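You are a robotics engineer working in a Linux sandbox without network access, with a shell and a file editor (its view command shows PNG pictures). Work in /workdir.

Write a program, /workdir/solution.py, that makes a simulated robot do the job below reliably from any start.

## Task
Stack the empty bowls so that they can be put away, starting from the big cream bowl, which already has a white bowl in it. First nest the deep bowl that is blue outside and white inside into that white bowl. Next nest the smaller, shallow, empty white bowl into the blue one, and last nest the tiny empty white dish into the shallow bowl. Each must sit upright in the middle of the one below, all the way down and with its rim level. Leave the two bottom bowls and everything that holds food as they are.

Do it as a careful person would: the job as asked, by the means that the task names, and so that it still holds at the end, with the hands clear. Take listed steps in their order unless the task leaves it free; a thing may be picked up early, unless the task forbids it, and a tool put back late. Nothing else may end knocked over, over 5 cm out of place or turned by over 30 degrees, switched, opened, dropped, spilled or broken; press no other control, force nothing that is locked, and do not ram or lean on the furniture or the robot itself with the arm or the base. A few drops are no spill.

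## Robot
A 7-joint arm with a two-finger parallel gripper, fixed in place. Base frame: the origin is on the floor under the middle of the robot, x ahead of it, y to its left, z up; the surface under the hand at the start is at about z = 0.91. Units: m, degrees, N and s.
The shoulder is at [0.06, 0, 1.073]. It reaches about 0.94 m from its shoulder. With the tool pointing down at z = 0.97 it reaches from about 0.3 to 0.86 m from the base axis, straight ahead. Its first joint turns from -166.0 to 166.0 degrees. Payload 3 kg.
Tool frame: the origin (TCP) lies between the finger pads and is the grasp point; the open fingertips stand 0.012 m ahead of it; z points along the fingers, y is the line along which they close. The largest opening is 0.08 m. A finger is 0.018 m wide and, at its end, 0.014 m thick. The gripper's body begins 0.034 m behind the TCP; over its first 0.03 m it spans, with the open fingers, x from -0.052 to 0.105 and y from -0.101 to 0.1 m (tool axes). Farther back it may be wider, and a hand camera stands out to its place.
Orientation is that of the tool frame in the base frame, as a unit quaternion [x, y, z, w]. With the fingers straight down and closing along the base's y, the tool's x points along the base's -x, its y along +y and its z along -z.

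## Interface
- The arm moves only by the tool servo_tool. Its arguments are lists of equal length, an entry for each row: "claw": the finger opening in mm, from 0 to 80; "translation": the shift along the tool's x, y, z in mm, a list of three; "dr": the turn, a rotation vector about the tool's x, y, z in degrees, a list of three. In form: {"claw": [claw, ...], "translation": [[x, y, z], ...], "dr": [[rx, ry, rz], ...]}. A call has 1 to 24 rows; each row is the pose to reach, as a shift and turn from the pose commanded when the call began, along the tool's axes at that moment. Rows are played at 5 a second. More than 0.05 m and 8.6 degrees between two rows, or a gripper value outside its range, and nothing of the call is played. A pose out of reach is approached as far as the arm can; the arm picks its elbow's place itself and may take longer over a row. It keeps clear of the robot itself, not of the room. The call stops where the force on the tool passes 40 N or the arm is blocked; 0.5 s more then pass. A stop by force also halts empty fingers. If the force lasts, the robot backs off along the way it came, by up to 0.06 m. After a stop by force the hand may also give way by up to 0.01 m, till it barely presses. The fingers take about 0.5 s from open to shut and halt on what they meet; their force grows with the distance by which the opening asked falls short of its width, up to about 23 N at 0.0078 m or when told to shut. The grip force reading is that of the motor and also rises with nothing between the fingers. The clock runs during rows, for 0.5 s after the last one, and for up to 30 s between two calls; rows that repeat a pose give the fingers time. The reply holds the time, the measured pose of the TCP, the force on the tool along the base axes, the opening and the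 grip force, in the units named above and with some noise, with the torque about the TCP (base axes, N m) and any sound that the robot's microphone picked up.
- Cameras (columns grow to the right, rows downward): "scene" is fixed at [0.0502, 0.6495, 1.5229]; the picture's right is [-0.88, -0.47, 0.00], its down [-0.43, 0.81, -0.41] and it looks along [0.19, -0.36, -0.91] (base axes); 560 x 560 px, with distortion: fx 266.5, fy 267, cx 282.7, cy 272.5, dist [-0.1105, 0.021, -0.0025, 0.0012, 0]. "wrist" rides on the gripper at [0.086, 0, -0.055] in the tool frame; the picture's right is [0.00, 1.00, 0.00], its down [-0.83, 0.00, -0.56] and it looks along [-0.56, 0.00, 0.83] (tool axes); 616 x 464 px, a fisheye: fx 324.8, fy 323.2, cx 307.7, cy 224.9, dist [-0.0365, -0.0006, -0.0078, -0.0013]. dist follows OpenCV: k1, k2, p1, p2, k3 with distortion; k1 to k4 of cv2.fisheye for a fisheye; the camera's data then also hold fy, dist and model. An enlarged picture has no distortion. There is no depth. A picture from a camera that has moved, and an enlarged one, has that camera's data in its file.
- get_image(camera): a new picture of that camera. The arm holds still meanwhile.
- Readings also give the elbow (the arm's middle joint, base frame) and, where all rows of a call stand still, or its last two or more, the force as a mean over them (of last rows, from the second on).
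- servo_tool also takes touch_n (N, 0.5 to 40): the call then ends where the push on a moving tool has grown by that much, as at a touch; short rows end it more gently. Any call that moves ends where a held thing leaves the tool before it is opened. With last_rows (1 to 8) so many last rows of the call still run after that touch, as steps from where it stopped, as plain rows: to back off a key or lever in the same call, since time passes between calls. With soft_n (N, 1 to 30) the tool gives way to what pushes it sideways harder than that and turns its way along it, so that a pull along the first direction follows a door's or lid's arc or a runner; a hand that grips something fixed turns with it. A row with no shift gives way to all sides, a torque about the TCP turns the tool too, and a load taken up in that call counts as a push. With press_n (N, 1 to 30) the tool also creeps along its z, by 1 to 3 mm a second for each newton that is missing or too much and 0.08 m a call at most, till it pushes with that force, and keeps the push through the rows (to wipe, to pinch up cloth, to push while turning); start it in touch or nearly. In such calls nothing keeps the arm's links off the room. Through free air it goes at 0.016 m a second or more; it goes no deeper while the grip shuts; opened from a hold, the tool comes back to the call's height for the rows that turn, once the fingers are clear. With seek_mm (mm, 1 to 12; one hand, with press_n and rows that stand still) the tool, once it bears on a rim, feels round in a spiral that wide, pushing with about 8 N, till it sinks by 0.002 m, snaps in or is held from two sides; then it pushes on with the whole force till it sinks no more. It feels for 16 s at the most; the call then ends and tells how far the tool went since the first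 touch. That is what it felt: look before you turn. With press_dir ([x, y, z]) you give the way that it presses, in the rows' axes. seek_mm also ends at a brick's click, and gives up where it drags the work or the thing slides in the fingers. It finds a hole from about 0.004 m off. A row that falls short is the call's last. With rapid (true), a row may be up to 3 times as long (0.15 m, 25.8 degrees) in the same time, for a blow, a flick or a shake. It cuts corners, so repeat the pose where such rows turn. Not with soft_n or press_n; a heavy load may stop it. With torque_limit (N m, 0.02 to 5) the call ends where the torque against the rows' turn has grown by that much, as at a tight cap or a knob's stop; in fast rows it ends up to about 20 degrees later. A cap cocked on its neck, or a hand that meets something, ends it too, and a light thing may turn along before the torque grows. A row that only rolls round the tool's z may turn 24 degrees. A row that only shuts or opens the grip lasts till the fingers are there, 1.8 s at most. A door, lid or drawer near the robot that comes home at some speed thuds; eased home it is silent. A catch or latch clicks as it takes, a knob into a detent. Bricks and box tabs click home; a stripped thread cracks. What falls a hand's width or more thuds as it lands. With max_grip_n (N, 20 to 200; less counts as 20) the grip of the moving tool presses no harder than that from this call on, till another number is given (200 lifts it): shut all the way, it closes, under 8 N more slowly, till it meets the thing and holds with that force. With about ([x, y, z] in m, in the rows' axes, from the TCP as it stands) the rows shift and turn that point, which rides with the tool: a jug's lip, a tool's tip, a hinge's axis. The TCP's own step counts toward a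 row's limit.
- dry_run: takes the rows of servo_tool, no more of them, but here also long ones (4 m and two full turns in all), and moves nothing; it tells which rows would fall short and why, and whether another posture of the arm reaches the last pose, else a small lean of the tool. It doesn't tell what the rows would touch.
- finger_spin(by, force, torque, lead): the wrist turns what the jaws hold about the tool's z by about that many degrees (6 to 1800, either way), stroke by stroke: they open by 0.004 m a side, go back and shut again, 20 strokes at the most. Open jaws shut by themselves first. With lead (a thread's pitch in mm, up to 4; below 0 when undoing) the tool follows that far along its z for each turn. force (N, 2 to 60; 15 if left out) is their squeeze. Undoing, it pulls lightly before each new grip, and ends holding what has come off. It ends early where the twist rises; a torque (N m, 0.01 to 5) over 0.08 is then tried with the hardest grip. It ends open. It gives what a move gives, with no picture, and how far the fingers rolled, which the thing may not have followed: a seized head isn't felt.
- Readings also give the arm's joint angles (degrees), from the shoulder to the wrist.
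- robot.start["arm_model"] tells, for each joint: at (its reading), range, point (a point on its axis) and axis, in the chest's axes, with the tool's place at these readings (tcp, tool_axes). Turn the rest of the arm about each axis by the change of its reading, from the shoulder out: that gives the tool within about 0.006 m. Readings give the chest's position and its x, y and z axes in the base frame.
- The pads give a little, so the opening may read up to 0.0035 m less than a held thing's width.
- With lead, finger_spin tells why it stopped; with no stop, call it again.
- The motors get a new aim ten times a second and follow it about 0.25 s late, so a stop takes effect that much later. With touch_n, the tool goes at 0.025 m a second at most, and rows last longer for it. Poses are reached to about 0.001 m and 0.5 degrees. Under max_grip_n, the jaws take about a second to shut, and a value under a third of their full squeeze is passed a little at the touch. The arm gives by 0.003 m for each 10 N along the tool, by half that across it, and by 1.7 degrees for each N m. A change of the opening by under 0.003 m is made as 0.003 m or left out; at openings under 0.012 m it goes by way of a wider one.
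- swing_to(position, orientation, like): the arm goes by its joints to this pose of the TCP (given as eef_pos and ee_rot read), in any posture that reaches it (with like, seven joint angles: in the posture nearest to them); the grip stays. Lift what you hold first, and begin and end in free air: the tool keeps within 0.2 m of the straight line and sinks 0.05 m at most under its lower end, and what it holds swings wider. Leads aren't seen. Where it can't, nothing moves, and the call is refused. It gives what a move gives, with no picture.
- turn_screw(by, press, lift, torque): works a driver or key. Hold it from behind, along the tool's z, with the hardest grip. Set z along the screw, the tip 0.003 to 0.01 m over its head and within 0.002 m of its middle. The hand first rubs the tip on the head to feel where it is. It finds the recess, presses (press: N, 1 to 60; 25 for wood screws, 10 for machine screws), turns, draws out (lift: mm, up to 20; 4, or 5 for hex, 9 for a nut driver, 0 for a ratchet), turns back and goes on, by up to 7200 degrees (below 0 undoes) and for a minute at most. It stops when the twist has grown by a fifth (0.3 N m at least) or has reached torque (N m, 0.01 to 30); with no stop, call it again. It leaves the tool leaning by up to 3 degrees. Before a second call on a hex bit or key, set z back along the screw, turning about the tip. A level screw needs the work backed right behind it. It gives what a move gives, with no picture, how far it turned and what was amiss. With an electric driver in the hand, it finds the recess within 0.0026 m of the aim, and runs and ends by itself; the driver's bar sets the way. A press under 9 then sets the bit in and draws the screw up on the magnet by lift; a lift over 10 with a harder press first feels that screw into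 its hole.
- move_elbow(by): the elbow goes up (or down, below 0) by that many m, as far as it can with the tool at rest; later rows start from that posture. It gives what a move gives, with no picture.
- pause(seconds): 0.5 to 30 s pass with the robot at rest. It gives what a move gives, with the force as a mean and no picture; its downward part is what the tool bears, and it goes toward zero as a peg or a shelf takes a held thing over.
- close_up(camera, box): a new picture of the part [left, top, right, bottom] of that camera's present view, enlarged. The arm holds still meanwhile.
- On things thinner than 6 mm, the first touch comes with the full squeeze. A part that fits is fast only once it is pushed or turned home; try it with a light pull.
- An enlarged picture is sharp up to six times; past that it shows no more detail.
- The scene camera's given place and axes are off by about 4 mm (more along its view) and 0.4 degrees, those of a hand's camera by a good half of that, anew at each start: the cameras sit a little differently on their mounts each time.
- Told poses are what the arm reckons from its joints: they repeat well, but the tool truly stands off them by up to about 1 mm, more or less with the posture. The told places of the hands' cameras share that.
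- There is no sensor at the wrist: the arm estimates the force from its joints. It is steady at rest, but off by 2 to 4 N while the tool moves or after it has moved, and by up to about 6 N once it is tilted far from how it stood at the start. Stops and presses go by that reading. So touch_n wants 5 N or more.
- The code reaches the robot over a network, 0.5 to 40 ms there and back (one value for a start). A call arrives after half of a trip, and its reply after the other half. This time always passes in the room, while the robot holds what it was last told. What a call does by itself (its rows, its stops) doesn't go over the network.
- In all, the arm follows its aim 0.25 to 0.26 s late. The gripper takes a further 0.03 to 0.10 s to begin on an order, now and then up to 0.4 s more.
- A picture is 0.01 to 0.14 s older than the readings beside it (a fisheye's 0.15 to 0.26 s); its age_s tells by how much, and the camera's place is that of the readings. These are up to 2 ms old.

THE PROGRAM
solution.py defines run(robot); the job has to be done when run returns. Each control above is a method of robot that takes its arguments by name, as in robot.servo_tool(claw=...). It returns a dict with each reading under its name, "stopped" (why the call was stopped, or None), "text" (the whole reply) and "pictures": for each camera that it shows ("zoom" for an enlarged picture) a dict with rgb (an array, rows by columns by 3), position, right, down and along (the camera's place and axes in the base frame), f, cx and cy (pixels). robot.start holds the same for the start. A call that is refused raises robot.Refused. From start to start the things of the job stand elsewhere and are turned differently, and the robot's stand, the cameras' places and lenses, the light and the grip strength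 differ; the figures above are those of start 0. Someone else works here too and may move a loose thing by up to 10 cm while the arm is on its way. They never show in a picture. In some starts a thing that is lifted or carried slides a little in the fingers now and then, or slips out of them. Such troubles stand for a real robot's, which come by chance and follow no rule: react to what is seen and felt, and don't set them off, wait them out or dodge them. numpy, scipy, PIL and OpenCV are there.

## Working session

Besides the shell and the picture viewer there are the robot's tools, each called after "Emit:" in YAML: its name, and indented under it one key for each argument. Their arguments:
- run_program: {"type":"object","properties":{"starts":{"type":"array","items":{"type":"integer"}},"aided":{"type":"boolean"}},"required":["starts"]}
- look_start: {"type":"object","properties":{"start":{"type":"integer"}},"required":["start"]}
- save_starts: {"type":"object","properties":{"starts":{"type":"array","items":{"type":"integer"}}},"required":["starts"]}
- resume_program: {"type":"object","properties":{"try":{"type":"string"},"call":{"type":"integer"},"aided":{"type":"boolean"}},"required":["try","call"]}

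Start 0 reads:
t: 0.0
eef_pos: [0.2277, 0.4715, 1.2295]
ee_rot: [-0.001, 1.0, 0.0, 0.0]
wrist_force: [0.0, 0.0, 0.0]
ft_torque: [0.0, 0.0, 0.0]
grip_width: 0.08
gripper_force: 0.1
joint angles: [69.1, -10.9, 1.2, 107.5, 0.2, 83.4, 70.2]
elbow: [0.0661, 0.021, 1.3991]
chest position: [0.0001, 0.0001, 1.073]
chest axes: [[1.0, 0.0004, 0.0], [-0.0004, 1.0, 0.0], [0.0, 0.0, 1.0]]
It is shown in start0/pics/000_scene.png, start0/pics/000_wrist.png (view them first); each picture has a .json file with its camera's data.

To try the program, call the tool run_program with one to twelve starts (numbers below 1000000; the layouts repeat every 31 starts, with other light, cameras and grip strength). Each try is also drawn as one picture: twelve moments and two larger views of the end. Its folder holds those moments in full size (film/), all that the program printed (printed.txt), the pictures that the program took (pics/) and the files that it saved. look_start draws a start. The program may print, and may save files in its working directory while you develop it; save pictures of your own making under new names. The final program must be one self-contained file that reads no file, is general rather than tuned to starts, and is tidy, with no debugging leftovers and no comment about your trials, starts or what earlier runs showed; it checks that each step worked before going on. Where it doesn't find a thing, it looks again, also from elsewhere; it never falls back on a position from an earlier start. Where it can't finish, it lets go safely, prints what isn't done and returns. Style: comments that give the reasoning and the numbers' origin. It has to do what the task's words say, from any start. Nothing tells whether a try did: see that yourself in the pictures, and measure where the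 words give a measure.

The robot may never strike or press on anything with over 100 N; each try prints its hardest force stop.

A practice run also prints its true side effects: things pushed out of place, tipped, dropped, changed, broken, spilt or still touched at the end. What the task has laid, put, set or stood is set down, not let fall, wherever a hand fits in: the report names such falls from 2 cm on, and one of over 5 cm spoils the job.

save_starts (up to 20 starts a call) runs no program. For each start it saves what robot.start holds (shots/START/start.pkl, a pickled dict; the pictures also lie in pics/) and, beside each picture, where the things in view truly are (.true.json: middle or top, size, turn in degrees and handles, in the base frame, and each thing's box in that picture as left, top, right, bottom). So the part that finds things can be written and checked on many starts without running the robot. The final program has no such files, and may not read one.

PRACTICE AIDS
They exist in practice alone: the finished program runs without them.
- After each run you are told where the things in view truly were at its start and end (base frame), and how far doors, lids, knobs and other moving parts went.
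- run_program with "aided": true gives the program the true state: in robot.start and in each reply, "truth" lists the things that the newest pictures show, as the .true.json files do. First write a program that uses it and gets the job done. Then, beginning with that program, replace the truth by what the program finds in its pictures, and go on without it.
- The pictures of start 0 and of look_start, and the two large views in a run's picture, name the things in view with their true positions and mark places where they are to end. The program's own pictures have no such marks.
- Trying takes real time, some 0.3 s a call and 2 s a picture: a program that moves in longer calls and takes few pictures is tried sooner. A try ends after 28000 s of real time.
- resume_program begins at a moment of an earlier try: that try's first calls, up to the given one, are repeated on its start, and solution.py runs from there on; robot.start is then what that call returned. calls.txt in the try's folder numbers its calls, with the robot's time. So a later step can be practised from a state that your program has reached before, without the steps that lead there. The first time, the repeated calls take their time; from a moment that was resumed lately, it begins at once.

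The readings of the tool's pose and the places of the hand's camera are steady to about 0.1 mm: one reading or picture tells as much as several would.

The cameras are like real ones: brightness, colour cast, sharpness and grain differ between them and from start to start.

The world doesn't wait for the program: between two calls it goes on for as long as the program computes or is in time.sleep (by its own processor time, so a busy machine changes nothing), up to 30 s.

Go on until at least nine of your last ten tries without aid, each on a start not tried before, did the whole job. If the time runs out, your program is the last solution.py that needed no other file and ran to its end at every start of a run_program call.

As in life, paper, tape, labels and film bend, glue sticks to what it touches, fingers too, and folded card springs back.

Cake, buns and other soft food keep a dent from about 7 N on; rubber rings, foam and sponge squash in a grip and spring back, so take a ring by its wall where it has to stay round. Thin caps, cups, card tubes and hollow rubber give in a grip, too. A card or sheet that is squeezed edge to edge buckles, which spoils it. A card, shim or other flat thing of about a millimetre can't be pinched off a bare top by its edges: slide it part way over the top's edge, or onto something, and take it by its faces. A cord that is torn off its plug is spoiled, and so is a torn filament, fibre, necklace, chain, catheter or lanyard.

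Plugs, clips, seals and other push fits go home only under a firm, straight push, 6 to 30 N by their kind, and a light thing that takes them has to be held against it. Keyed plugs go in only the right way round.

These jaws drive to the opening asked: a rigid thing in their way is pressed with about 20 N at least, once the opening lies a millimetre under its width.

```bash
cd /workdir; ls -laR . | head -50; cat start0/pics/*.json; nproc; free -g; python3 -c "import cv2, scipy, numpy; print(cv2.__version__, scipy.__version__, numpy.__version__)"; pip list 2>/dev/null
```

```text
.:
total 16
drwxr-xr-x  4 agent agent 4096 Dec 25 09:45 .
drwxr-xr-x 22 root  root  4096 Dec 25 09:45 ..
drwxr-xr-x  2 agent agent 4096 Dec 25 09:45 pics
drwxr-xr-x  3 agent agent 4096 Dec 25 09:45 start0

./pics:
total 8
drwxr-xr-x 2 agent agent 4096 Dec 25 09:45 .
drwxr-xr-x 4 agent agent 4096 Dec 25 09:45 ..

./start0:
total 12
drwxr-xr-x 3 agent agent 4096 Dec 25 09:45 .
drwxr-xr-x 4 agent agent 4096 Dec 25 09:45 ..
drwxr-xr-x 2 agent agent 4096 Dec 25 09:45 pics

./start0/pics:
total 832
drwxr-xr-x 2 agent agent   4096 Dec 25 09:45 .
drwxr-xr-x 3 agent agent   4096 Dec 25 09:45 ..
-rw-r--r-- 1 agent agent    277 Jan  1  1970 000_scene.json
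-rw-r--r-- 1 agent agent 450674 Jan  1  1970 000_scene.png
-rw-r--r-- 1 agent agent    274 Jan  1  1970 000_wrist.json
-rw-r--r-- 1 agent agent 380750 Jan  1  1970 000_wrist.png
{"position": [0.0502, 0.6495, 1.5229], "right": [-0.8843, -0.4669, 0.0], "down": [-0.4263, 0.8076, -0.4075], "along": [0.1903, -0.3604, -0.9132], "f": 266.5, "cx": 282.7, "cy": 272.5, "fy": 267.0, "dist": [-0.1105, 0.021, -0.0025, 0.0012, 0], "model": "radial", "age_s": 0.082}{"position": [0.1427, 0.4711, 1.2835], "right": [-0.0009, 1.0, 0.0003], "down": [0.8268, 0.0005, 0.5625], "along": [0.5625, 0.0008, -0.8268], "f": 324.8, "cx": 307.7, "cy": 224.9, "fy": 323.2, "dist": [-0.0365, -0.0006, -0.0078, -0.0013], "model": "fisheye", "age_s": 0.223}2
               total        used        free      shared  buff/cache   available
Mem:               3           0           3           0           0           3
Swap:              0           0           0
4.12.0 1.16.1 2.3.5
```

View /workdir/start0/pics/000_scene.png

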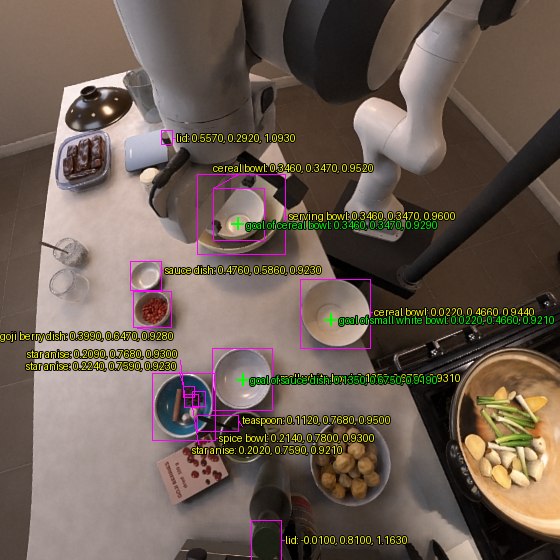

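View /workdir/start0/pics/000_wrist.png

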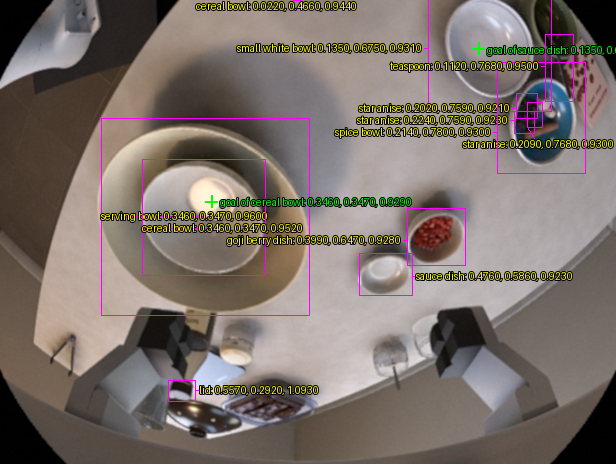

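Emit:
save_starts:
  starts: [0,1,2,3,4,5,6,7,8,9,10,11,12,13,14,15,16,17,18,19]

```text
shots/0: start.pkl, pics/000_scene.true.json, pics/000_wrist.true.json
shots/1: start.pkl, pics/000_scene.true.json, pics/000_wrist.true.json
shots/2: start.pkl, pics/000_scene.true.json, pics/000_wrist.true.json
shots/3: start.pkl, pics/000_scene.true.json, pics/000_wrist.true.json
shots/4: start.pkl, pics/000_scene.true.json, pics/000_wrist.true.json
shots/5: start.pkl, pics/000_scene.true.json, pics/000_wrist.true.json
shots/6: start.pkl, pics/000_scene.true.json, pics/000_wrist.true.json
shots/7: start.pkl, pics/000_scene.true.json, pics/000_wrist.true.json
shots/8: start.pkl, pics/000_scene.true.json, pics/000_wrist.true.json
shots/9: start.pkl, pics/000_scene.true.json, pics/000_wrist.true.json
shots/10: start.pkl, pics/000_scene.true.json, pics/000_wrist.true.json
shots/11: start.pkl, pics/000_scene.true.json, pics/000_wrist.true.json
shots/12: start.pkl, pics/000_scene.true.json, pics/000_wrist.true.json
shots/13: start.pkl, pics/000_scene.true.json, pics/000_wrist.true.json
shots/14: start.pkl, pics/000_scene.true.json, pics/000_wrist.true.json
shots/15: start.pkl, pics/000_scene.true.json, pics/000_wrist.true.json
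shots/16: start.pkl, pics/000_scene.true.json, pics/000_wrist.true.json
shots/17: start.pkl, pics/000_scene.true.json, pics/000_wrist.true.json
shots/18: start.pkl, pics/000_scene.true.json, pics/000_wrist.true.json
shots/19: start.pkl, pics/000_scene.true.json, pics/000_wrist.true.json
```

```bash
cd /workdir; ls -R shots/0; cat shots/0/pics/000_scene.true.json; echo; cat shots/0/pics/000_wrist.true.json; python3 -c "
import pickle
s=pickle.load(open('shots/0/start.pkl','rb'))
for k,v in s.items():
    if k!='pictures': print(k, ':', v)
for k,v in s['pictures'].items():
    print(k,{a:(b if a!='rgb' else b.shape) for a,b in v.items()})
"
```

```text
shots/0:
pics
start.pkl

shots/0/pics:
000_scene.json
000_scene.png
000_scene.true.json
000_wrist.json
000_wrist.png
000_wrist.true.json
{"time_s": 0.0, "things": [{"name": "cereal bowl", "centre": [0.022, 0.466, 0.944], "size": [0.15, 0.148, 0.068], "yaw": -45.0, "tilt": 0, "foot_top_z": [0.91, 0.978], "box": [300, 279, 370, 348]}, {"name": "rice bowl", "top": [0.346, 0.347, 0.926], "size": [0.054, 0.054], "yaw": -45.0}, {"name": "small white bowl", "centre": [0.135, 0.675, 0.931], "size": [0.122, 0.12, 0.041], "yaw": -45.0, "tilt": 0, "foot_top_z": [0.91, 0.951], "box": [212, 348, 272, 410]}, {"name": "rice bowl", "top": [0.022, 0.466, 0.918], "size": [0.054, 0.054], "yaw": -45.0}, {"name": "sauce dish", "centre": [0.476, 0.586, 0.923], "size": [0.08, 0.078, 0.025], "yaw": -132.0, "tilt": 0, "foot_top_z": [0.91, 0.935], "box": [130, 261, 161, 290]}, {"name": "white bowl", "top": [0.135, 0.675, 0.916], "size": [0.059, 0.059], "yaw": -45.0}, {"name": "serving bowl", "centre": [0.346, 0.347, 0.96], "size": [0.25, 0.246, 0.1], "yaw": -45.0, "tilt": 0, "foot_top_z": [0.91, 1.01], "box": [197, 174, 285, 254]}, {"name": "cereal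 bowl", "centre": [0.346, 0.347, 0.952], "size": [0.15, 0.148, 0.068], "yaw": -45.0, "tilt": 0, "foot_top_z": [0.918, 0.986], "box": [213, 188, 264, 240]}, {"name": "goji berry dish", "centre": [0.399, 0.647, 0.928], "size": [0.086, 0.084, 0.037], "yaw": -45.0, "tilt": 0, "foot_top_z": [0.91, 0.947], "box": [133, 291, 171, 327]}, {"name": "lid", "centre": [0.557, 0.292, 1.093], "size": [0.032, 0.032, 0.016], "yaw": -45.0, "tilt": 0, "foot_top_z": [1.085, 1.101], "box": [161, 130, 172, 144]}, {"name": "lid", "centre": [-0.01, 0.81, 1.163], "size": [0.033, 0.033, 0.016], "yaw": -42.0, "tilt": 0, "foot_top_z": [1.155, 1.171], "box": [251, 520, 281, 561]}, {"name": "star anise", "centre": [0.224, 0.759, 0.923], "size": [0.029, 0.029, 0.006], "yaw": -26.0, "tilt": 16, "foot_top_z": [0.914, 0.931], "box": [183, 386, 194, 397]}, {"name": "star anise", "centre": [0.209, 0.768, 0.93], "size": [0.029, 0.029, 0.006], "yaw": -11.0, "tilt": 26, "foot_top_z": [0.919, 0.941], "box": [184, 394, 198, 407]}, {"name": "star anise", "centre": [0.202, 0.759, 0.921], "size": [0.029, 0.029, 0.006], "yaw": -45.0, "tilt": 9, "foot_top_z": [0.915, 0.927], "box": [192, 391, 205, 406]}, {"name": "spice bowl", "centre": [0.214, 0.78, 0.93], "size": [0.124, 0.122, 0.039], "yaw": -45.0, "tilt": 0, "foot_top_z": [0.91, 0.949], "box": [152, 373, 215, 440]}, {"name": "teaspoon", "centre": [0.112, 0.768, 0.95], "size": [0.135, 0.028, 0.016], "yaw": 7.0, "tilt": 28, "foot_top_z": [0.911, 0.99], "box": [197, 415, 238, 431]}]}
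{"time_s": 0.0, "things": [{"name": "cereal bowl", "centre": [0.022, 0.466, 0.944], "size": [0.15, 0.148, 0.068], "yaw": -45.0, "tilt": 0, "foot_top_z": [0.91, 0.978], "box": [196, -112, 407, -6]}, {"name": "rice bowl", "top": [0.346, 0.347, 0.926], "size": [0.054, 0.054], "yaw": -45.0}, {"name": "small white bowl", "centre": [0.135, 0.675, 0.931], "size": [0.122, 0.12, 0.041], "yaw": -45.0, "tilt": 0, "foot_top_z": [0.91, 0.951], "box": [428, -20, 551, 111]}, {"name": "rice bowl", "top": [0.022, 0.466, 0.918], "size": [0.054, 0.054], "yaw": -45.0}, {"name": "sauce dish", "centre": [0.476, 0.586, 0.923], "size": [0.08, 0.078, 0.025], "yaw": -132.0, "tilt": 0, "foot_top_z": [0.91, 0.935], "box": [359, 253, 412, 295]}, {"name": "white bowl", "top": [0.135, 0.675, 0.916], "size": [0.059, 0.059], "yaw": -45.0}, {"name": "serving bowl", "centre": [0.346, 0.347, 0.96], "size": [0.25, 0.246, 0.1], "yaw": -45.0, "tilt": 0, "foot_top_z": [0.91, 1.01], "box": [101, 118, 309, 315]}, {"name": "cereal bowl", "centre": [0.346, 0.347, 0.952], "size": [0.15, 0.148, 0.068], "yaw": -45.0, "tilt": 0, "foot_top_z": [0.918, 0.986], "box": [142, 159, 265, 275]}, {"name": "goji berry dish", "centre": [0.399, 0.647, 0.928], "size": [0.086, 0.084, 0.037], "yaw": -45.0, "tilt": 0, "foot_top_z": [0.91, 0.947], "box": [407, 208, 465, 265]}, {"name": "lid", "centre": [0.557, 0.292, 1.093], "size": [0.032, 0.032, 0.016], "yaw": -45.0, "tilt": 0, "foot_top_z": [1.085, 1.101], "box": [168, 380, 195, 401]}, {"name": "lid", "centre": [-0.01, 0.81, 1.163], "size": [0.033, 0.033, 0.016], "yaw": -42.0, "tilt": 0, "foot_top_z": [1.155, 1.171]}, {"name": "star anise", "centre": [0.224, 0.759, 0.923], "size": [0.029, 0.029, 0.006], "yaw": -26.0, "tilt": 16, "foot_top_z": [0.914, 0.931], "box": [514, 111, 534,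 133]}, {"name": "star anise", "centre": [0.209, 0.768, 0.93], "size": [0.029, 0.029, 0.006], "yaw": -11.0, "tilt": 26, "foot_top_z": [0.919, 0.941], "box": [527, 102, 542, 127]}, {"name": "star anise", "centre": [0.202, 0.759, 0.921], "size": [0.029, 0.029, 0.006], "yaw": -45.0, "tilt": 9, "foot_top_z": [0.915, 0.927], "box": [516, 93, 537, 118]}, {"name": "spice bowl", "centre": [0.214, 0.78, 0.93], "size": [0.124, 0.122, 0.039], "yaw": -45.0, "tilt": 0, "foot_top_z": [0.91, 0.949], "box": [497, 62, 585, 173]}, {"name": "teaspoon", "centre": [0.112, 0.768, 0.95], "size": [0.135, 0.028, 0.016], "yaw": 7.0, "tilt": 28, "foot_top_z": [0.911, 0.99], "box": [545, 34, 573, 101]}]}stopped : None
text : t: 0.0
eef_pos: [0.2277, 0.4715, 1.2295]
ee_rot: [-0.001, 1.0, 0.0, 0.0]
wrist_force: [0.0, 0.0, 0.0]
ft_torque: [0.0, 0.0, 0.0]
grip_width: 0.08
gripper_force: 0.1
joint angles: [69.1, -10.9, 1.2, 107.5, 0.2, 83.4, 70.2]
elbow: [0.0661, 0.021, 1.3991]
chest position: [0.0001, 0.0001, 1.073]
chest axes: [[1.0, 0.0004, 0.0], [-0.0004, 1.0, 0.0], [0.0, 0.0, 1.0]]
t : 0.0
eef_pos : [0.2277, 0.4715, 1.2295]
ee_rot : [-0.001, 1.0, 0.0, 0.0]
wrist_force : [0.0, 0.0, 0.0]
ft_torque : [0.0, 0.0, 0.0]
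grip_width : 0.08
gripper_force : 0.1
joint angles : [69.1, -10.9, 1.2, 107.5, 0.2, 83.4, 70.2]
elbow : [0.0661, 0.021, 1.3991]
chest position : [0.0001, 0.0001, 1.073]
chest axes : [[1.0, 0.0004, 0.0], [-0.0004, 1.0, 0.0], [0.0, 0.0, 1.0]]
arm_model : {'at': [69.12, -10.89, 1.16, 107.51, 0.21, 83.36, 70.15], 'range': [[-164.0, 164.0], [-99.0, 99.0], [-164.0, 164.0], [6.0, 174.0], [-164.0, 164.0], [-33.0, 179.0], [-209.0, 119.0]], 'point': [[0.06, 0.0, 0.0], [0.06, 0.0, 0.0], [0.0387, -0.0558, 0.3103], [0.066, 0.0205, 0.3259], [0.1979, 0.3885, 0.3635], [0.1979, 0.3885, 0.3635], [0.2277, 0.4714, 0.2565]], 'axis': [[0.0, 0.0, 1.0], [-0.9343, 0.3564, 0.0], [-0.0673, -0.1765, 0.982], [-0.9412, 0.3377, -0.0038], [0.3359, 0.9348, -0.1155], [-0.9411, 0.3381, -0.0001], [0.0002, 0.0002, -1.0]], 'slides': [False, False, False, False, False, False, False], 'tcp': [0.2277, 0.4714, 0.1565], 'tool_axes': [[-1.0, -0.0015, -0.0002], [-0.0015, 1.0, 0.0002], [0.0002, 0.0002, -1.0]]}
scene {'position': array([0.0502, 0.6495, 1.5229]), 'right': array([-0.8843, -0.4669,  0.    ]), 'down': array([-0.4263,  0.8076, -0.4075]), 'along': array([ 0.1903, -0.3604, -0.9132]), 'f': 266.5, 'cx': 282.7, 'cy': 272.5, 'fy': 267.0, 'dist': array([-0.1105,  0.021 , -0.0025,  0.0012,  0.    ]), 'model': 'radial', 'age_s': 0.082, 'rgb': (560, 560, 3)}
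wrist {'position': array([0.1427, 0.4711, 1.2835]), 'right': array([-9.e-04,  1.e+00,  3.e-04]), 'down': array([8.268e-01, 5.000e-04, 5.625e-01]), 'along': array([ 5.625e-01,  8.000e-04, -8.268e-01]), 'f': 324.8, 'cx': 307.7, 'cy': 224.9, 'fy': 323.2, 'dist': array([-0.0365, -0.0006, -0.0078, -0.0013]), 'model': 'fisheye', 'age_s': 0.223, 'rgb': (464, 616, 3)}
```

Emit:
save_starts:
  starts: [20,21,22,23,24,25,26,27,28,29,30,31,32,33,34,35,36,37,38,39]

```text
shots/20: start.pkl, pics/000_scene.true.json, pics/000_wrist.true.json
shots/21: start.pkl, pics/000_scene.true.json, pics/000_wrist.true.json
shots/22: start.pkl, pics/000_scene.true.json, pics/000_wrist.true.json
shots/23: start.pkl, pics/000_scene.true.json, pics/000_wrist.true.json
shots/24: start.pkl, pics/000_scene.true.json, pics/000_wrist.true.json
shots/25: start.pkl, pics/000_scene.true.json, pics/000_wrist.true.json
shots/26: start.pkl, pics/000_scene.true.json, pics/000_wrist.true.json
shots/27: start.pkl, pics/000_scene.true.json, pics/000_wrist.true.json
shots/28: start.pkl, pics/000_scene.true.json, pics/000_wrist.true.json
shots/29: start.pkl, pics/000_scene.true.json, pics/000_wrist.true.json
shots/30: start.pkl, pics/000_scene.true.json, pics/000_wrist.true.json
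shots/31: start.pkl, pics/000_scene.true.json, pics/000_wrist.true.json
shots/32: start.pkl, pics/000_scene.true.json, pics/000_wrist.true.json
shots/33: start.pkl, pics/000_scene.true.json, pics/000_wrist.true.json
shots/34: start.pkl, pics/000_scene.true.json, pics/000_wrist.true.json
shots/35: start.pkl, pics/000_scene.true.json, pics/000_wrist.true.json
shots/36: start.pkl, pics/000_scene.true.json, pics/000_wrist.true.json
shots/37: start.pkl, pics/000_scene.true.json, pics/000_wrist.true.json
shots/38: start.pkl, pics/000_scene.true.json, pics/000_wrist.true.json
shots/39: start.pkl, pics/000_scene.true.json, pics/000_wrist.true.json
```

```bash
cd /workdir; python3 -c "
import pickle,json,numpy as np
from PIL import Image
for i in range(40):
    s=pickle.load(open(f'shots/{i}/start.pkl','rb'))
    T=json.load(open(f'shots/{i}/pics/000_scene.true.json'))['things']+json.load(open(f'shots/{i}/pics/000_wrist.true.json'))['things']
    seen=set();out=[]
    for t in T:
        if 'centre' not in t or t['name'] in('star anise',):continue
        k=(t['name'],tuple(t['centre']))
        if k in seen: continue
        seen.add(k); out.append((t['name'],t['centre'],t['size']))
    out.sort()
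    print(i,s['eef_pos'],s['ee_rot'],s['pictures']['scene']['position'],s['pictures']['scene']['along'],s['pictures']['scene']['f'],s['pictures']['wrist']['f'], s['chest position'])
    if i<8:
      for o in out: print('    ',o)
for g in range(4):
    im=Image.new('RGB',(560*3,560*3))
    for j in range(9):
        s=pickle.load(open(f'shots/{g*9+j}/start.pkl','rb'))
        im.paste(Image.fromarray(s['pictures']['scene']['rgb']),(560*(j%3),560*(j//3)))
    im.save(f'pics/scenes{g}.png')
    im=Image.new('RGB',(616*3,464*3))
    for j in range(9):
        s=pickle.load(open(f'shots/{g*9+j}/start.pkl','rb'))
        im.paste(Image.fromarray(s['pictures']['wrist']['rgb']),(616*(j%3),464*(j//3)))
    im.save(f'pics/wrists{g}.png')
"
```

```text
0 [0.2277, 0.4715, 1.2295] [-0.001, 1.0, 0.0, 0.0] [0.0502 0.6495 1.5229] [ 0.1903 -0.3604 -0.9132] 266.5 324.8 [0.0001, 0.0001, 1.073]
     ('cereal bowl', [0.022, 0.466, 0.944], [0.15, 0.148, 0.068])
     ('cereal bowl', [0.346, 0.347, 0.952], [0.15, 0.148, 0.068])
     ('goji berry dish', [0.399, 0.647, 0.928], [0.086, 0.084, 0.037])
     ('lid', [-0.01, 0.81, 1.163], [0.033, 0.033, 0.016])
     ('lid', [0.557, 0.292, 1.093], [0.032, 0.032, 0.016])
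     ('sauce dish', [0.476, 0.586, 0.923], [0.08, 0.078, 0.025])
     ('serving bowl', [0.346, 0.347, 0.96], [0.25, 0.246, 0.1])
     ('small white bowl', [0.135, 0.675, 0.931], [0.122, 0.12, 0.041])
     ('spice bowl', [0.214, 0.78, 0.93], [0.124, 0.122, 0.039])
     ('teaspoon', [0.112, 0.768, 0.95], [0.135, 0.028, 0.016])
1 [0.107, 0.4661, 1.204] [0.0, 1.0, 0.0, 0.0] [0.05   0.6497 1.5228] [ 0.0506 -0.258  -0.9648] 334.8 324.8 [0.0001, -0.0001, 1.0729]
     ('cereal bowl', [0.057, 0.523, 0.944], [0.15, 0.148, 0.068])
     ('cereal bowl', [0.311, 0.382, 0.952], [0.15, 0.148, 0.068])
     ('lid', [-0.045, 0.846, 1.163], [0.033, 0.033, 0.016])
     ('peeled chestnut', [-0.147, 0.707, 0.963], [0.031, 0.031, 0.023])
     ('peeled chestnut', [-0.14, 0.706, 0.94], [0.03, 0.029, 0.023])
     ('peeled chestnut', [-0.125, 0.736, 0.966], [0.026, 0.029, 0.02])
     ('peeled chestnut', [-0.122, 0.711, 0.952], [0.028, 0.028, 0.022])
     ('peeled chestnut', [-0.11, 0.736, 0.944], [0.032, 0.031, 0.023])
     ('peeled chestnut', [-0.102, 0.741, 0.962], [0.029, 0.03, 0.022])
     ('sauce dish', [0.19, 0.61, 0.923], [0.08, 0.078, 0.025])
     ('serving bowl', [0.311, 0.382, 0.96], [0.25, 0.246, 0.1])
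     ('small white bowl', [0.1, 0.711, 0.931], [0.122, 0.12, 0.041])
     ('teaspoon', [0.077, 0.803, 0.95], [0.135, 0.028, 0.016])
2 [0.467, 0.2097, 1.3018] [0.0, 1.0, 0.0, 0.0] [0.4003 0.6491 1.5231] [ 0.2345 -0.6911 -0.6836] 310.6 324.8 [-0.0, -0.0001, 1.073]
     ('cereal bowl', [0.399, 0.376, 0.944], [0.15, 0.148, 0.068])
     ('cereal bowl', [0.49, 0.0, 0.952], [0.15, 0.148, 0.068])
     ('lid', [0.566, 0.58, 1.163], [0.033, 0.033, 0.016])
     ('sauce dish', [0.705, 0.068, 0.923], [0.08, 0.078, 0.025])
     ('serving bowl', [0.49, 0.0, 0.96], [0.25, 0.246, 0.1])
     ('small white bowl', [0.573, 0.382, 0.931], [0.122, 0.12, 0.041])
3 [-0.0259, 0.4844, 1.2337] [-0.001, 1.0, 0.0, 0.0] [0.3993 0.5001 1.523 ] [-0.5623  0.0364 -0.8261] 276.3 324.8 [0.0001, -0.0001, 1.073]
     ('cereal bowl', [0.046, 0.47, 0.944], [0.15, 0.148, 0.068])
     ('lid', [-0.01, 0.81, 1.163], [0.033, 0.033, 0.016])
     ('peeled chestnut', [-0.146, 0.71, 0.973], [0.031, 0.029, 0.024])
     ('peeled chestnut', [-0.135, 0.663, 0.944], [0.025, 0.029, 0.019])
     ('peeled chestnut', [-0.123, 0.694, 0.973], [0.03, 0.031, 0.024])
     ('peeled chestnut', [-0.112, 0.719, 0.973], [0.035, 0.038, 0.024])
     ('peeled chestnut', [-0.111, 0.672, 0.963], [0.031, 0.031, 0.023])
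     ('peeled chestnut', [-0.105, 0.67, 0.94], [0.03, 0.029, 0.023])
     ('peeled chestnut', [-0.09, 0.701, 0.966], [0.026, 0.029, 0.02])
     ('peeled chestnut', [-0.087, 0.675, 0.952], [0.028, 0.028, 0.022])
     ('peeled chestnut', [-0.067, 0.706, 0.962], [0.029, 0.03, 0.022])
     ('sauce dish', [0.244, 0.543, 0.923], [0.08, 0.078, 0.025])
     ('small white bowl', [0.135, 0.675, 0.931], [0.122, 0.12, 0.041])Traceback (most recent call last):
  File "<string>", line 12, in <module>
    seen.add(k); out.append((t['name'],t['centre'],t['size']))
                                                   ~^^^^^^^^
KeyError: 'size'
```

View /workdir/pics/scenes0.png

```text
The path /workdir/pics/scenes0.png does not exist. Please provide a valid path.
```

```bash
cd /workdir; cat > ov.py <<'E'
import pickle,json,numpy as np
from PIL import Image
for i in range(40):
    s=pickle.load(open(f'shots/{i}/start.pkl','rb'))
    T=json.load(open(f'shots/{i}/pics/000_scene.true.json'))['things']+json.load(open(f'shots/{i}/pics/000_wrist.true.json'))['things']
    seen=set();out=[]
    for t in T:
        if 'centre' not in t or t['name'] not in('cereal bowl','sauce dish','small white bowl','serving bowl','lid'):continue
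        k=(t['name'],tuple(t['centre']))
        if k in seen: continue
        seen.add(k); out.append((t['name'][:3],t['centre'],t.get('size',[0])[0]))
    out.sort()
    print(i,s['eef_pos'],s['pictures']['scene']['position'].round(2),s['pictures']['scene']['f'],s['pictures']['wrist']['f'])
    print('    ',' '.join(f"{a}{b}{c}".replace(' ','') for a,b,c in out))
for g in range(4):
    im=Image.new('RGB',(560*3,560*3))
    for j in range(9):
        s=pickle.load(open(f'shots/{g*9+j}/start.pkl','rb'))
        im.paste(Image.fromarray(s['pictures']['scene']['rgb']),(560*(j%3),560*(j//3)))
    im.save(f'pics/scenes{g}.png')
    im=Image.new('RGB',(616*3,464*3))
    for j in range(9):
        s=pickle.load(open(f'shots/{g*9+j}/start.pkl','rb'))
        im.paste(Image.fromarray(s['pictures']['wrist']['rgb']),(616*(j%3),464*(j//3)))
    im.save(f'pics/wrists{g}.png')
E
python3 ov.py
```

```text
0 [0.2277, 0.4715, 1.2295] [0.05 0.65 1.52] 266.5 324.8
     cer[0.022,0.466,0.944]0.15 cer[0.346,0.347,0.952]0.15 lid[-0.01,0.81,1.163]0.033 lid[0.557,0.292,1.093]0.032 sau[0.476,0.586,0.923]0.08 ser[0.346,0.347,0.96]0.25 sma[0.135,0.675,0.931]0.122
1 [0.107, 0.4661, 1.204] [0.05 0.65 1.52] 334.8 324.8
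     cer[0.057,0.523,0.944]0.15 cer[0.311,0.382,0.952]0.15 lid[-0.045,0.846,1.163]0.033 sau[0.19,0.61,0.923]0.08 ser[0.311,0.382,0.96]0.25 sma[0.1,0.711,0.931]0.122
2 [0.467, 0.2097, 1.3018] [0.4  0.65 1.52] 310.6 324.8
     cer[0.399,0.376,0.944]0.15 cer[0.49,0.0,0.952]0.15 lid[0.566,0.58,1.163]0.033 sau[0.705,0.068,0.923]0.08 ser[0.49,0.0,0.96]0.25 sma[0.573,0.382,0.931]0.122
3 [-0.0259, 0.4844, 1.2337] [0.4  0.5  1.52] 276.3 324.8
     cer[0.046,0.47,0.944]0.15 lid[-0.01,0.81,1.163]0.033 sau[0.244,0.543,0.923]0.08 sma[0.135,0.675,0.931]0.122
4 [-0.1962, 0.3605, 1.2731] [0.05 0.65 1.68] 304.1 324.8
     cer[0.042,0.54,0.944]0.15 sau[0.218,0.598,0.923]0.08 sma[0.135,0.746,0.931]0.122
5 [0.3451, 0.187, 1.2403] [0.05 0.5  1.68] 301.0 324.8
     cer[0.081,0.463,0.944]0.15 cer[0.346,0.346,0.952]0.15 lid[0.557,0.291,1.093]0.032 sau[0.229,0.591,0.923]0.08 ser[0.346,0.346,0.96]0.25 sma[0.135,0.675,0.931]0.122
6 [0.2612, 0.3762, 1.2676] [0.05 0.65 1.68] 264.7 324.8
     cer[0.0,0.619,0.944]0.15 cer[0.346,0.417,0.952]0.15 lid[0.557,0.362,1.093]0.032 sau[0.206,0.631,0.923]0.08 ser[0.346,0.417,0.96]0.25 sma[0.135,0.746,0.931]0.122
7 [-0.1236, 0.3689, 1.1782] [0.05 0.5  1.68] 261.5 324.8
     cer[0.015,0.525,0.944]0.15 sau[0.444,0.588,0.923]0.08 sma[0.099,0.711,0.931]0.122
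8 [0.222, 0.4015, 1.268] [0.4  0.5  1.68] 340.7 324.8
     cer[0.374,0.467,0.944]0.15 lid[0.566,0.63,1.163]0.033 sau[0.62,0.296,0.923]0.08 sma[0.573,0.432,0.931]0.122
9 [-0.0864, 0.4012, 1.2487] [0.05 0.5  1.52] 260.1 324.8
     cer[0.061,0.498,0.944]0.15 sau[0.242,0.602,0.923]0.08 sma[0.099,0.711,0.931]0.122
10 [-0.1677, 0.4664, 1.1781] [0.4  0.5  1.68] 268.5 324.8
     cer[0.021,0.485,0.944]0.15 sau[0.255,0.584,0.923]0.08 sma[0.135,0.675,0.931]0.122
11 [0.3146, 0.2707, 1.2496] [0.05 0.65 1.68] 298.8 324.8
     cer[0.023,0.561,0.944]0.15 cer[0.346,0.417,0.952]0.15 lid[0.557,0.362,1.093]0.032 sau[0.285,0.647,0.923]0.08 ser[0.346,0.417,0.96]0.25 sma[0.135,0.746,0.931]0.122
12 [0.4049, 0.2676, 1.2336] [0.05 0.65 1.68] 229.3 324.8
     cer[0.025,0.509,0.944]0.15 cer[0.311,0.382,0.952]0.15 lid[0.522,0.327,1.093]0.032 sau[0.212,0.646,0.923]0.08 ser[0.311,0.382,0.96]0.25 sma[0.1,0.711,0.931]0.122
13 [0.2953, 0.4236, 1.2628] [0.05 0.5  1.52] 232.1 324.8
     cer[0.044,0.505,0.944]0.15 cer[0.311,0.382,0.952]0.15 lid[0.522,0.327,1.093]0.032 sau[0.251,0.63,0.923]0.08 ser[0.311,0.382,0.96]0.25 sma[0.1,0.711,0.931]0.122
14 [0.373, 0.3567, 1.2188] [0.05 0.65 1.52] 252.0 324.8
     cer[0.052,0.455,0.944]0.15 cer[0.311,0.382,0.952]0.15 lid[0.522,0.327,1.093]0.032 sau[0.203,0.63,0.923]0.08 ser[0.311,0.382,0.96]0.25 sma[0.1,0.711,0.931]0.122
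15 [-0.1652, 0.3377, 1.2107] [0.22 0.65 1.52] 229.3 324.8
     cer[0.082,0.549,0.944]0.15 sau[0.278,0.608,0.923]0.08 sma[0.17,0.711,0.931]0.122
16 [-0.171, 0.3731, 1.2236] [0.05 0.65 1.68] 256.5 324.8
     cer[0.125,0.435,0.944]0.15 sau[0.274,0.602,0.923]0.08 sma[0.17,0.711,0.931]0.122
17 [0.2172, 0.3789, 1.2293] [0.22 0.65 1.52] 242.9 324.8
     cer[0.075,0.499,0.944]0.15 cer[0.311,0.382,0.952]0.15 lid[0.522,0.327,1.093]0.032 sau[0.436,0.543,0.923]0.08 ser[0.311,0.382,0.96]0.25 sma[0.099,0.711,0.931]0.122
18 [0.2512, 0.4148, 1.2017] [0.05 0.5  1.52] 330.1 324.8
     cer[0.053,0.465,0.944]0.15 cer[0.311,0.382,0.952]0.15 lid[0.522,0.327,1.093]0.032 sau[0.189,0.605,0.923]0.08 ser[0.311,0.382,0.96]0.25 sma[0.1,0.711,0.931]0.122
19 [0.1276, 0.4102, 1.2112] [0.05 0.65 1.52] 330.0 324.8
     cer[0.093,0.46,0.944]0.15 cer[0.346,0.346,0.952]0.15 sau[0.255,0.57,0.923]0.08 ser[0.346,0.346,0.96]0.25 sma[0.135,0.675,0.931]0.122
20 [0.1889, 0.5131, 1.224] [0.4  0.65 1.52] 300.5 324.8
     cer[0.134,0.467,0.944]0.15 cer[0.382,0.382,0.952]0.15 lid[0.025,0.846,1.163]0.033 sau[0.3,0.607,0.923]0.08 ser[0.382,0.382,0.96]0.25 sma[0.17,0.711,0.931]0.122
21 [0.0588, 0.4435, 1.2183] [0.4  0.65 1.68] 321.5 324.8
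     cer[0.007,0.511,0.944]0.15 cer[0.311,0.382,0.952]0.15 lid[-0.046,0.846,1.163]0.033 sau[0.249,0.662,0.923]0.08 ser[0.311,0.382,0.96]0.25 sma[0.099,0.711,0.931]0.122
22 [0.3221, 0.3243, 1.227] [0.4  0.65 1.52] 254.9 324.8
     cer[0.349,0.466,0.944]0.15 lid[0.516,0.63,1.163]0.033 sau[0.574,0.244,0.923]0.08 ser[0.44,0.05,0.96]0.25 sma[0.349,0.287,0.931]0.122
23 [0.3985, 0.1005, 1.214] [0.22 0.5  1.52] 289.2 324.8
     cer[0.358,0.483,0.944]0.15 cer[0.49,0.1,0.952]0.15 lid[0.6,-0.088,1.093]0.032 sau[0.595,0.355,0.923]0.08 ser[0.49,0.1,0.96]0.25 sma[0.573,0.482,0.931]0.122
24 [0.3168, 0.3891, 1.2792] [0.05 0.65 1.68] 316.1 324.8
     cer[0.113,0.52,0.944]0.15 cer[0.346,0.417,0.952]0.15 lid[0.557,0.362,1.093]0.032 sau[0.265,0.694,0.923]0.08 ser[0.346,0.417,0.96]0.25 sma[0.135,0.746,0.931]0.122
25 [0.0188, 0.3849, 1.2575] [0.4  0.65 1.68] 263.7 324.8
     cer[0.014,0.519,0.944]0.15 lid[-0.01,0.81,1.163]0.033 sau[0.276,0.562,0.923]0.08 ser[0.346,0.346,0.96]0.25 sma[0.135,0.675,0.931]0.122
26 [0.5377, 0.0131, 1.2678] [ 0.05 -0.5   1.52] 333.7 324.8
     cer[0.448,-0.018,0.944]0.15 lid[0.775,0.045,1.163]0.033 lid[0.814,0.111,1.153]0.033 sau[0.578,-0.235,0.923]0.08 sma[0.64,-0.1,0.931]0.122
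27 [-0.1665, 0.5344, 1.2763] [0.4  0.65 1.68] 276.7 324.8
     cer[0.07,0.555,0.944]0.15 sau[0.3,0.673,0.923]0.08 sma[0.135,0.746,0.931]0.122
28 [0.2017, 0.3853, 1.2854] [0.05 0.5  1.52] 249.6 324.8
     cer[0.042,0.458,0.944]0.15 cer[0.311,0.382,0.952]0.15 lid[0.522,0.327,1.093]0.032 sau[0.228,0.614,0.923]0.08 ser[0.311,0.382,0.96]0.25 sma[0.1,0.711,0.931]0.122
29 [0.5048, 0.0413, 1.3076] [ 0.22 -0.5   1.68] 270.9 324.8
     cer[0.393,0.381,0.944]0.15 cer[0.49,0.05,0.952]0.15 lid[0.6,-0.138,1.093]0.032 sau[0.636,0.287,0.923]0.08 ser[0.49,0.05,0.96]0.25 sma[0.573,0.432,0.931]0.122
30 [0.0436, 0.4145, 1.252] [0.4  0.65 1.52] 325.4 324.8
     cer[0.016,0.551,0.944]0.15 cer[0.311,0.382,0.952]0.15 lid[-0.046,0.846,1.163]0.033 sau[0.23,0.661,0.923]0.08 ser[0.311,0.382,0.96]0.25 sma[0.099,0.711,0.931]0.122
31 [0.2698, 0.3321, 1.266] [0.05 0.5  1.68] 311.8 324.8
     cer[0.022,0.466,0.944]0.15 cer[0.346,0.346,0.952]0.15 lid[0.557,0.291,1.093]0.032 sau[0.476,0.586,0.923]0.08 ser[0.346,0.346,0.96]0.25 sma[0.135,0.675,0.931]0.122
32 [-0.0426, 0.4831, 1.2127] [0.4  0.5  1.52] 308.4 324.8
     cer[0.056,0.523,0.944]0.15 lid[-0.046,0.846,1.163]0.033 sau[0.19,0.61,0.923]0.08 sma[0.099,0.711,0.931]0.122
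33 [0.3552, 0.3978, 1.25] [ 0.22 -0.5   1.68] 278.3 324.8
     cer[0.399,0.376,0.944]0.15 lid[0.547,0.654,1.153]0.033 lid[0.566,0.58,1.163]0.033 sau[0.705,0.068,0.923]0.08 sma[0.573,0.382,0.931]0.122
34 [0.4377, 0.3296, 1.2333] [0.05 0.65 1.52] 229.3 324.8
     cer[0.047,0.47,0.944]0.15 cer[0.346,0.346,0.952]0.15 lid[0.557,0.291,1.093]0.032 sau[0.245,0.543,0.923]0.08 ser[0.346,0.346,0.96]0.25 sma[0.135,0.675,0.931]0.122
35 [0.1934, 0.364, 1.2476] [0.4  0.65 1.52] 268.7 324.8
     cer[0.042,0.54,0.944]0.15 cer[0.346,0.417,0.952]0.15 lid[0.557,0.362,1.093]0.032 sau[0.218,0.598,0.923]0.08 ser[0.346,0.417,0.96]0.25 sma[0.135,0.746,0.931]0.122
36 [0.1231, 0.4258, 1.2283] [0.05 0.65 1.68] 308.2 324.8
     cer[0.081,0.463,0.944]0.15 cer[0.346,0.346,0.952]0.15 lid[-0.01,0.81,1.163]0.033 sau[0.229,0.591,0.923]0.08 ser[0.346,0.346,0.96]0.25 sma[0.135,0.675,0.931]0.122
37 [0.1676, 0.4553, 1.2724] [0.4  0.5  1.52] 251.8 324.8
     cer[0.0,0.619,0.944]0.15 cer[0.346,0.417,0.952]0.15 lid[0.557,0.362,1.093]0.032 sau[0.206,0.631,0.923]0.08 ser[0.346,0.417,0.96]0.25 sma[0.135,0.746,0.931]0.122
38 [0.3637, 0.2431, 1.2839] [0.05 0.5  1.68] 268.9 324.8
     cer[0.015,0.525,0.944]0.15 cer[0.311,0.382,0.952]0.15 lid[0.522,0.327,1.093]0.032 sau[0.444,0.588,0.923]0.08 ser[0.311,0.382,0.96]0.25 sma[0.1,0.711,0.931]0.122
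39 [0.4695, 0.2842, 1.2912] [0.22 0.5  1.52] 274.9 324.8
     cer[0.374,0.467,0.944]0.15 cer[0.49,0.05,0.952]0.15 lid[0.547,0.704,1.153]0.033 lid[0.566,0.63,1.163]0.033 sau[0.62,0.296,0.923]0.08 ser[0.49,0.05,0.96]0.25 sma[0.573,0.432,0.931]0.122
```

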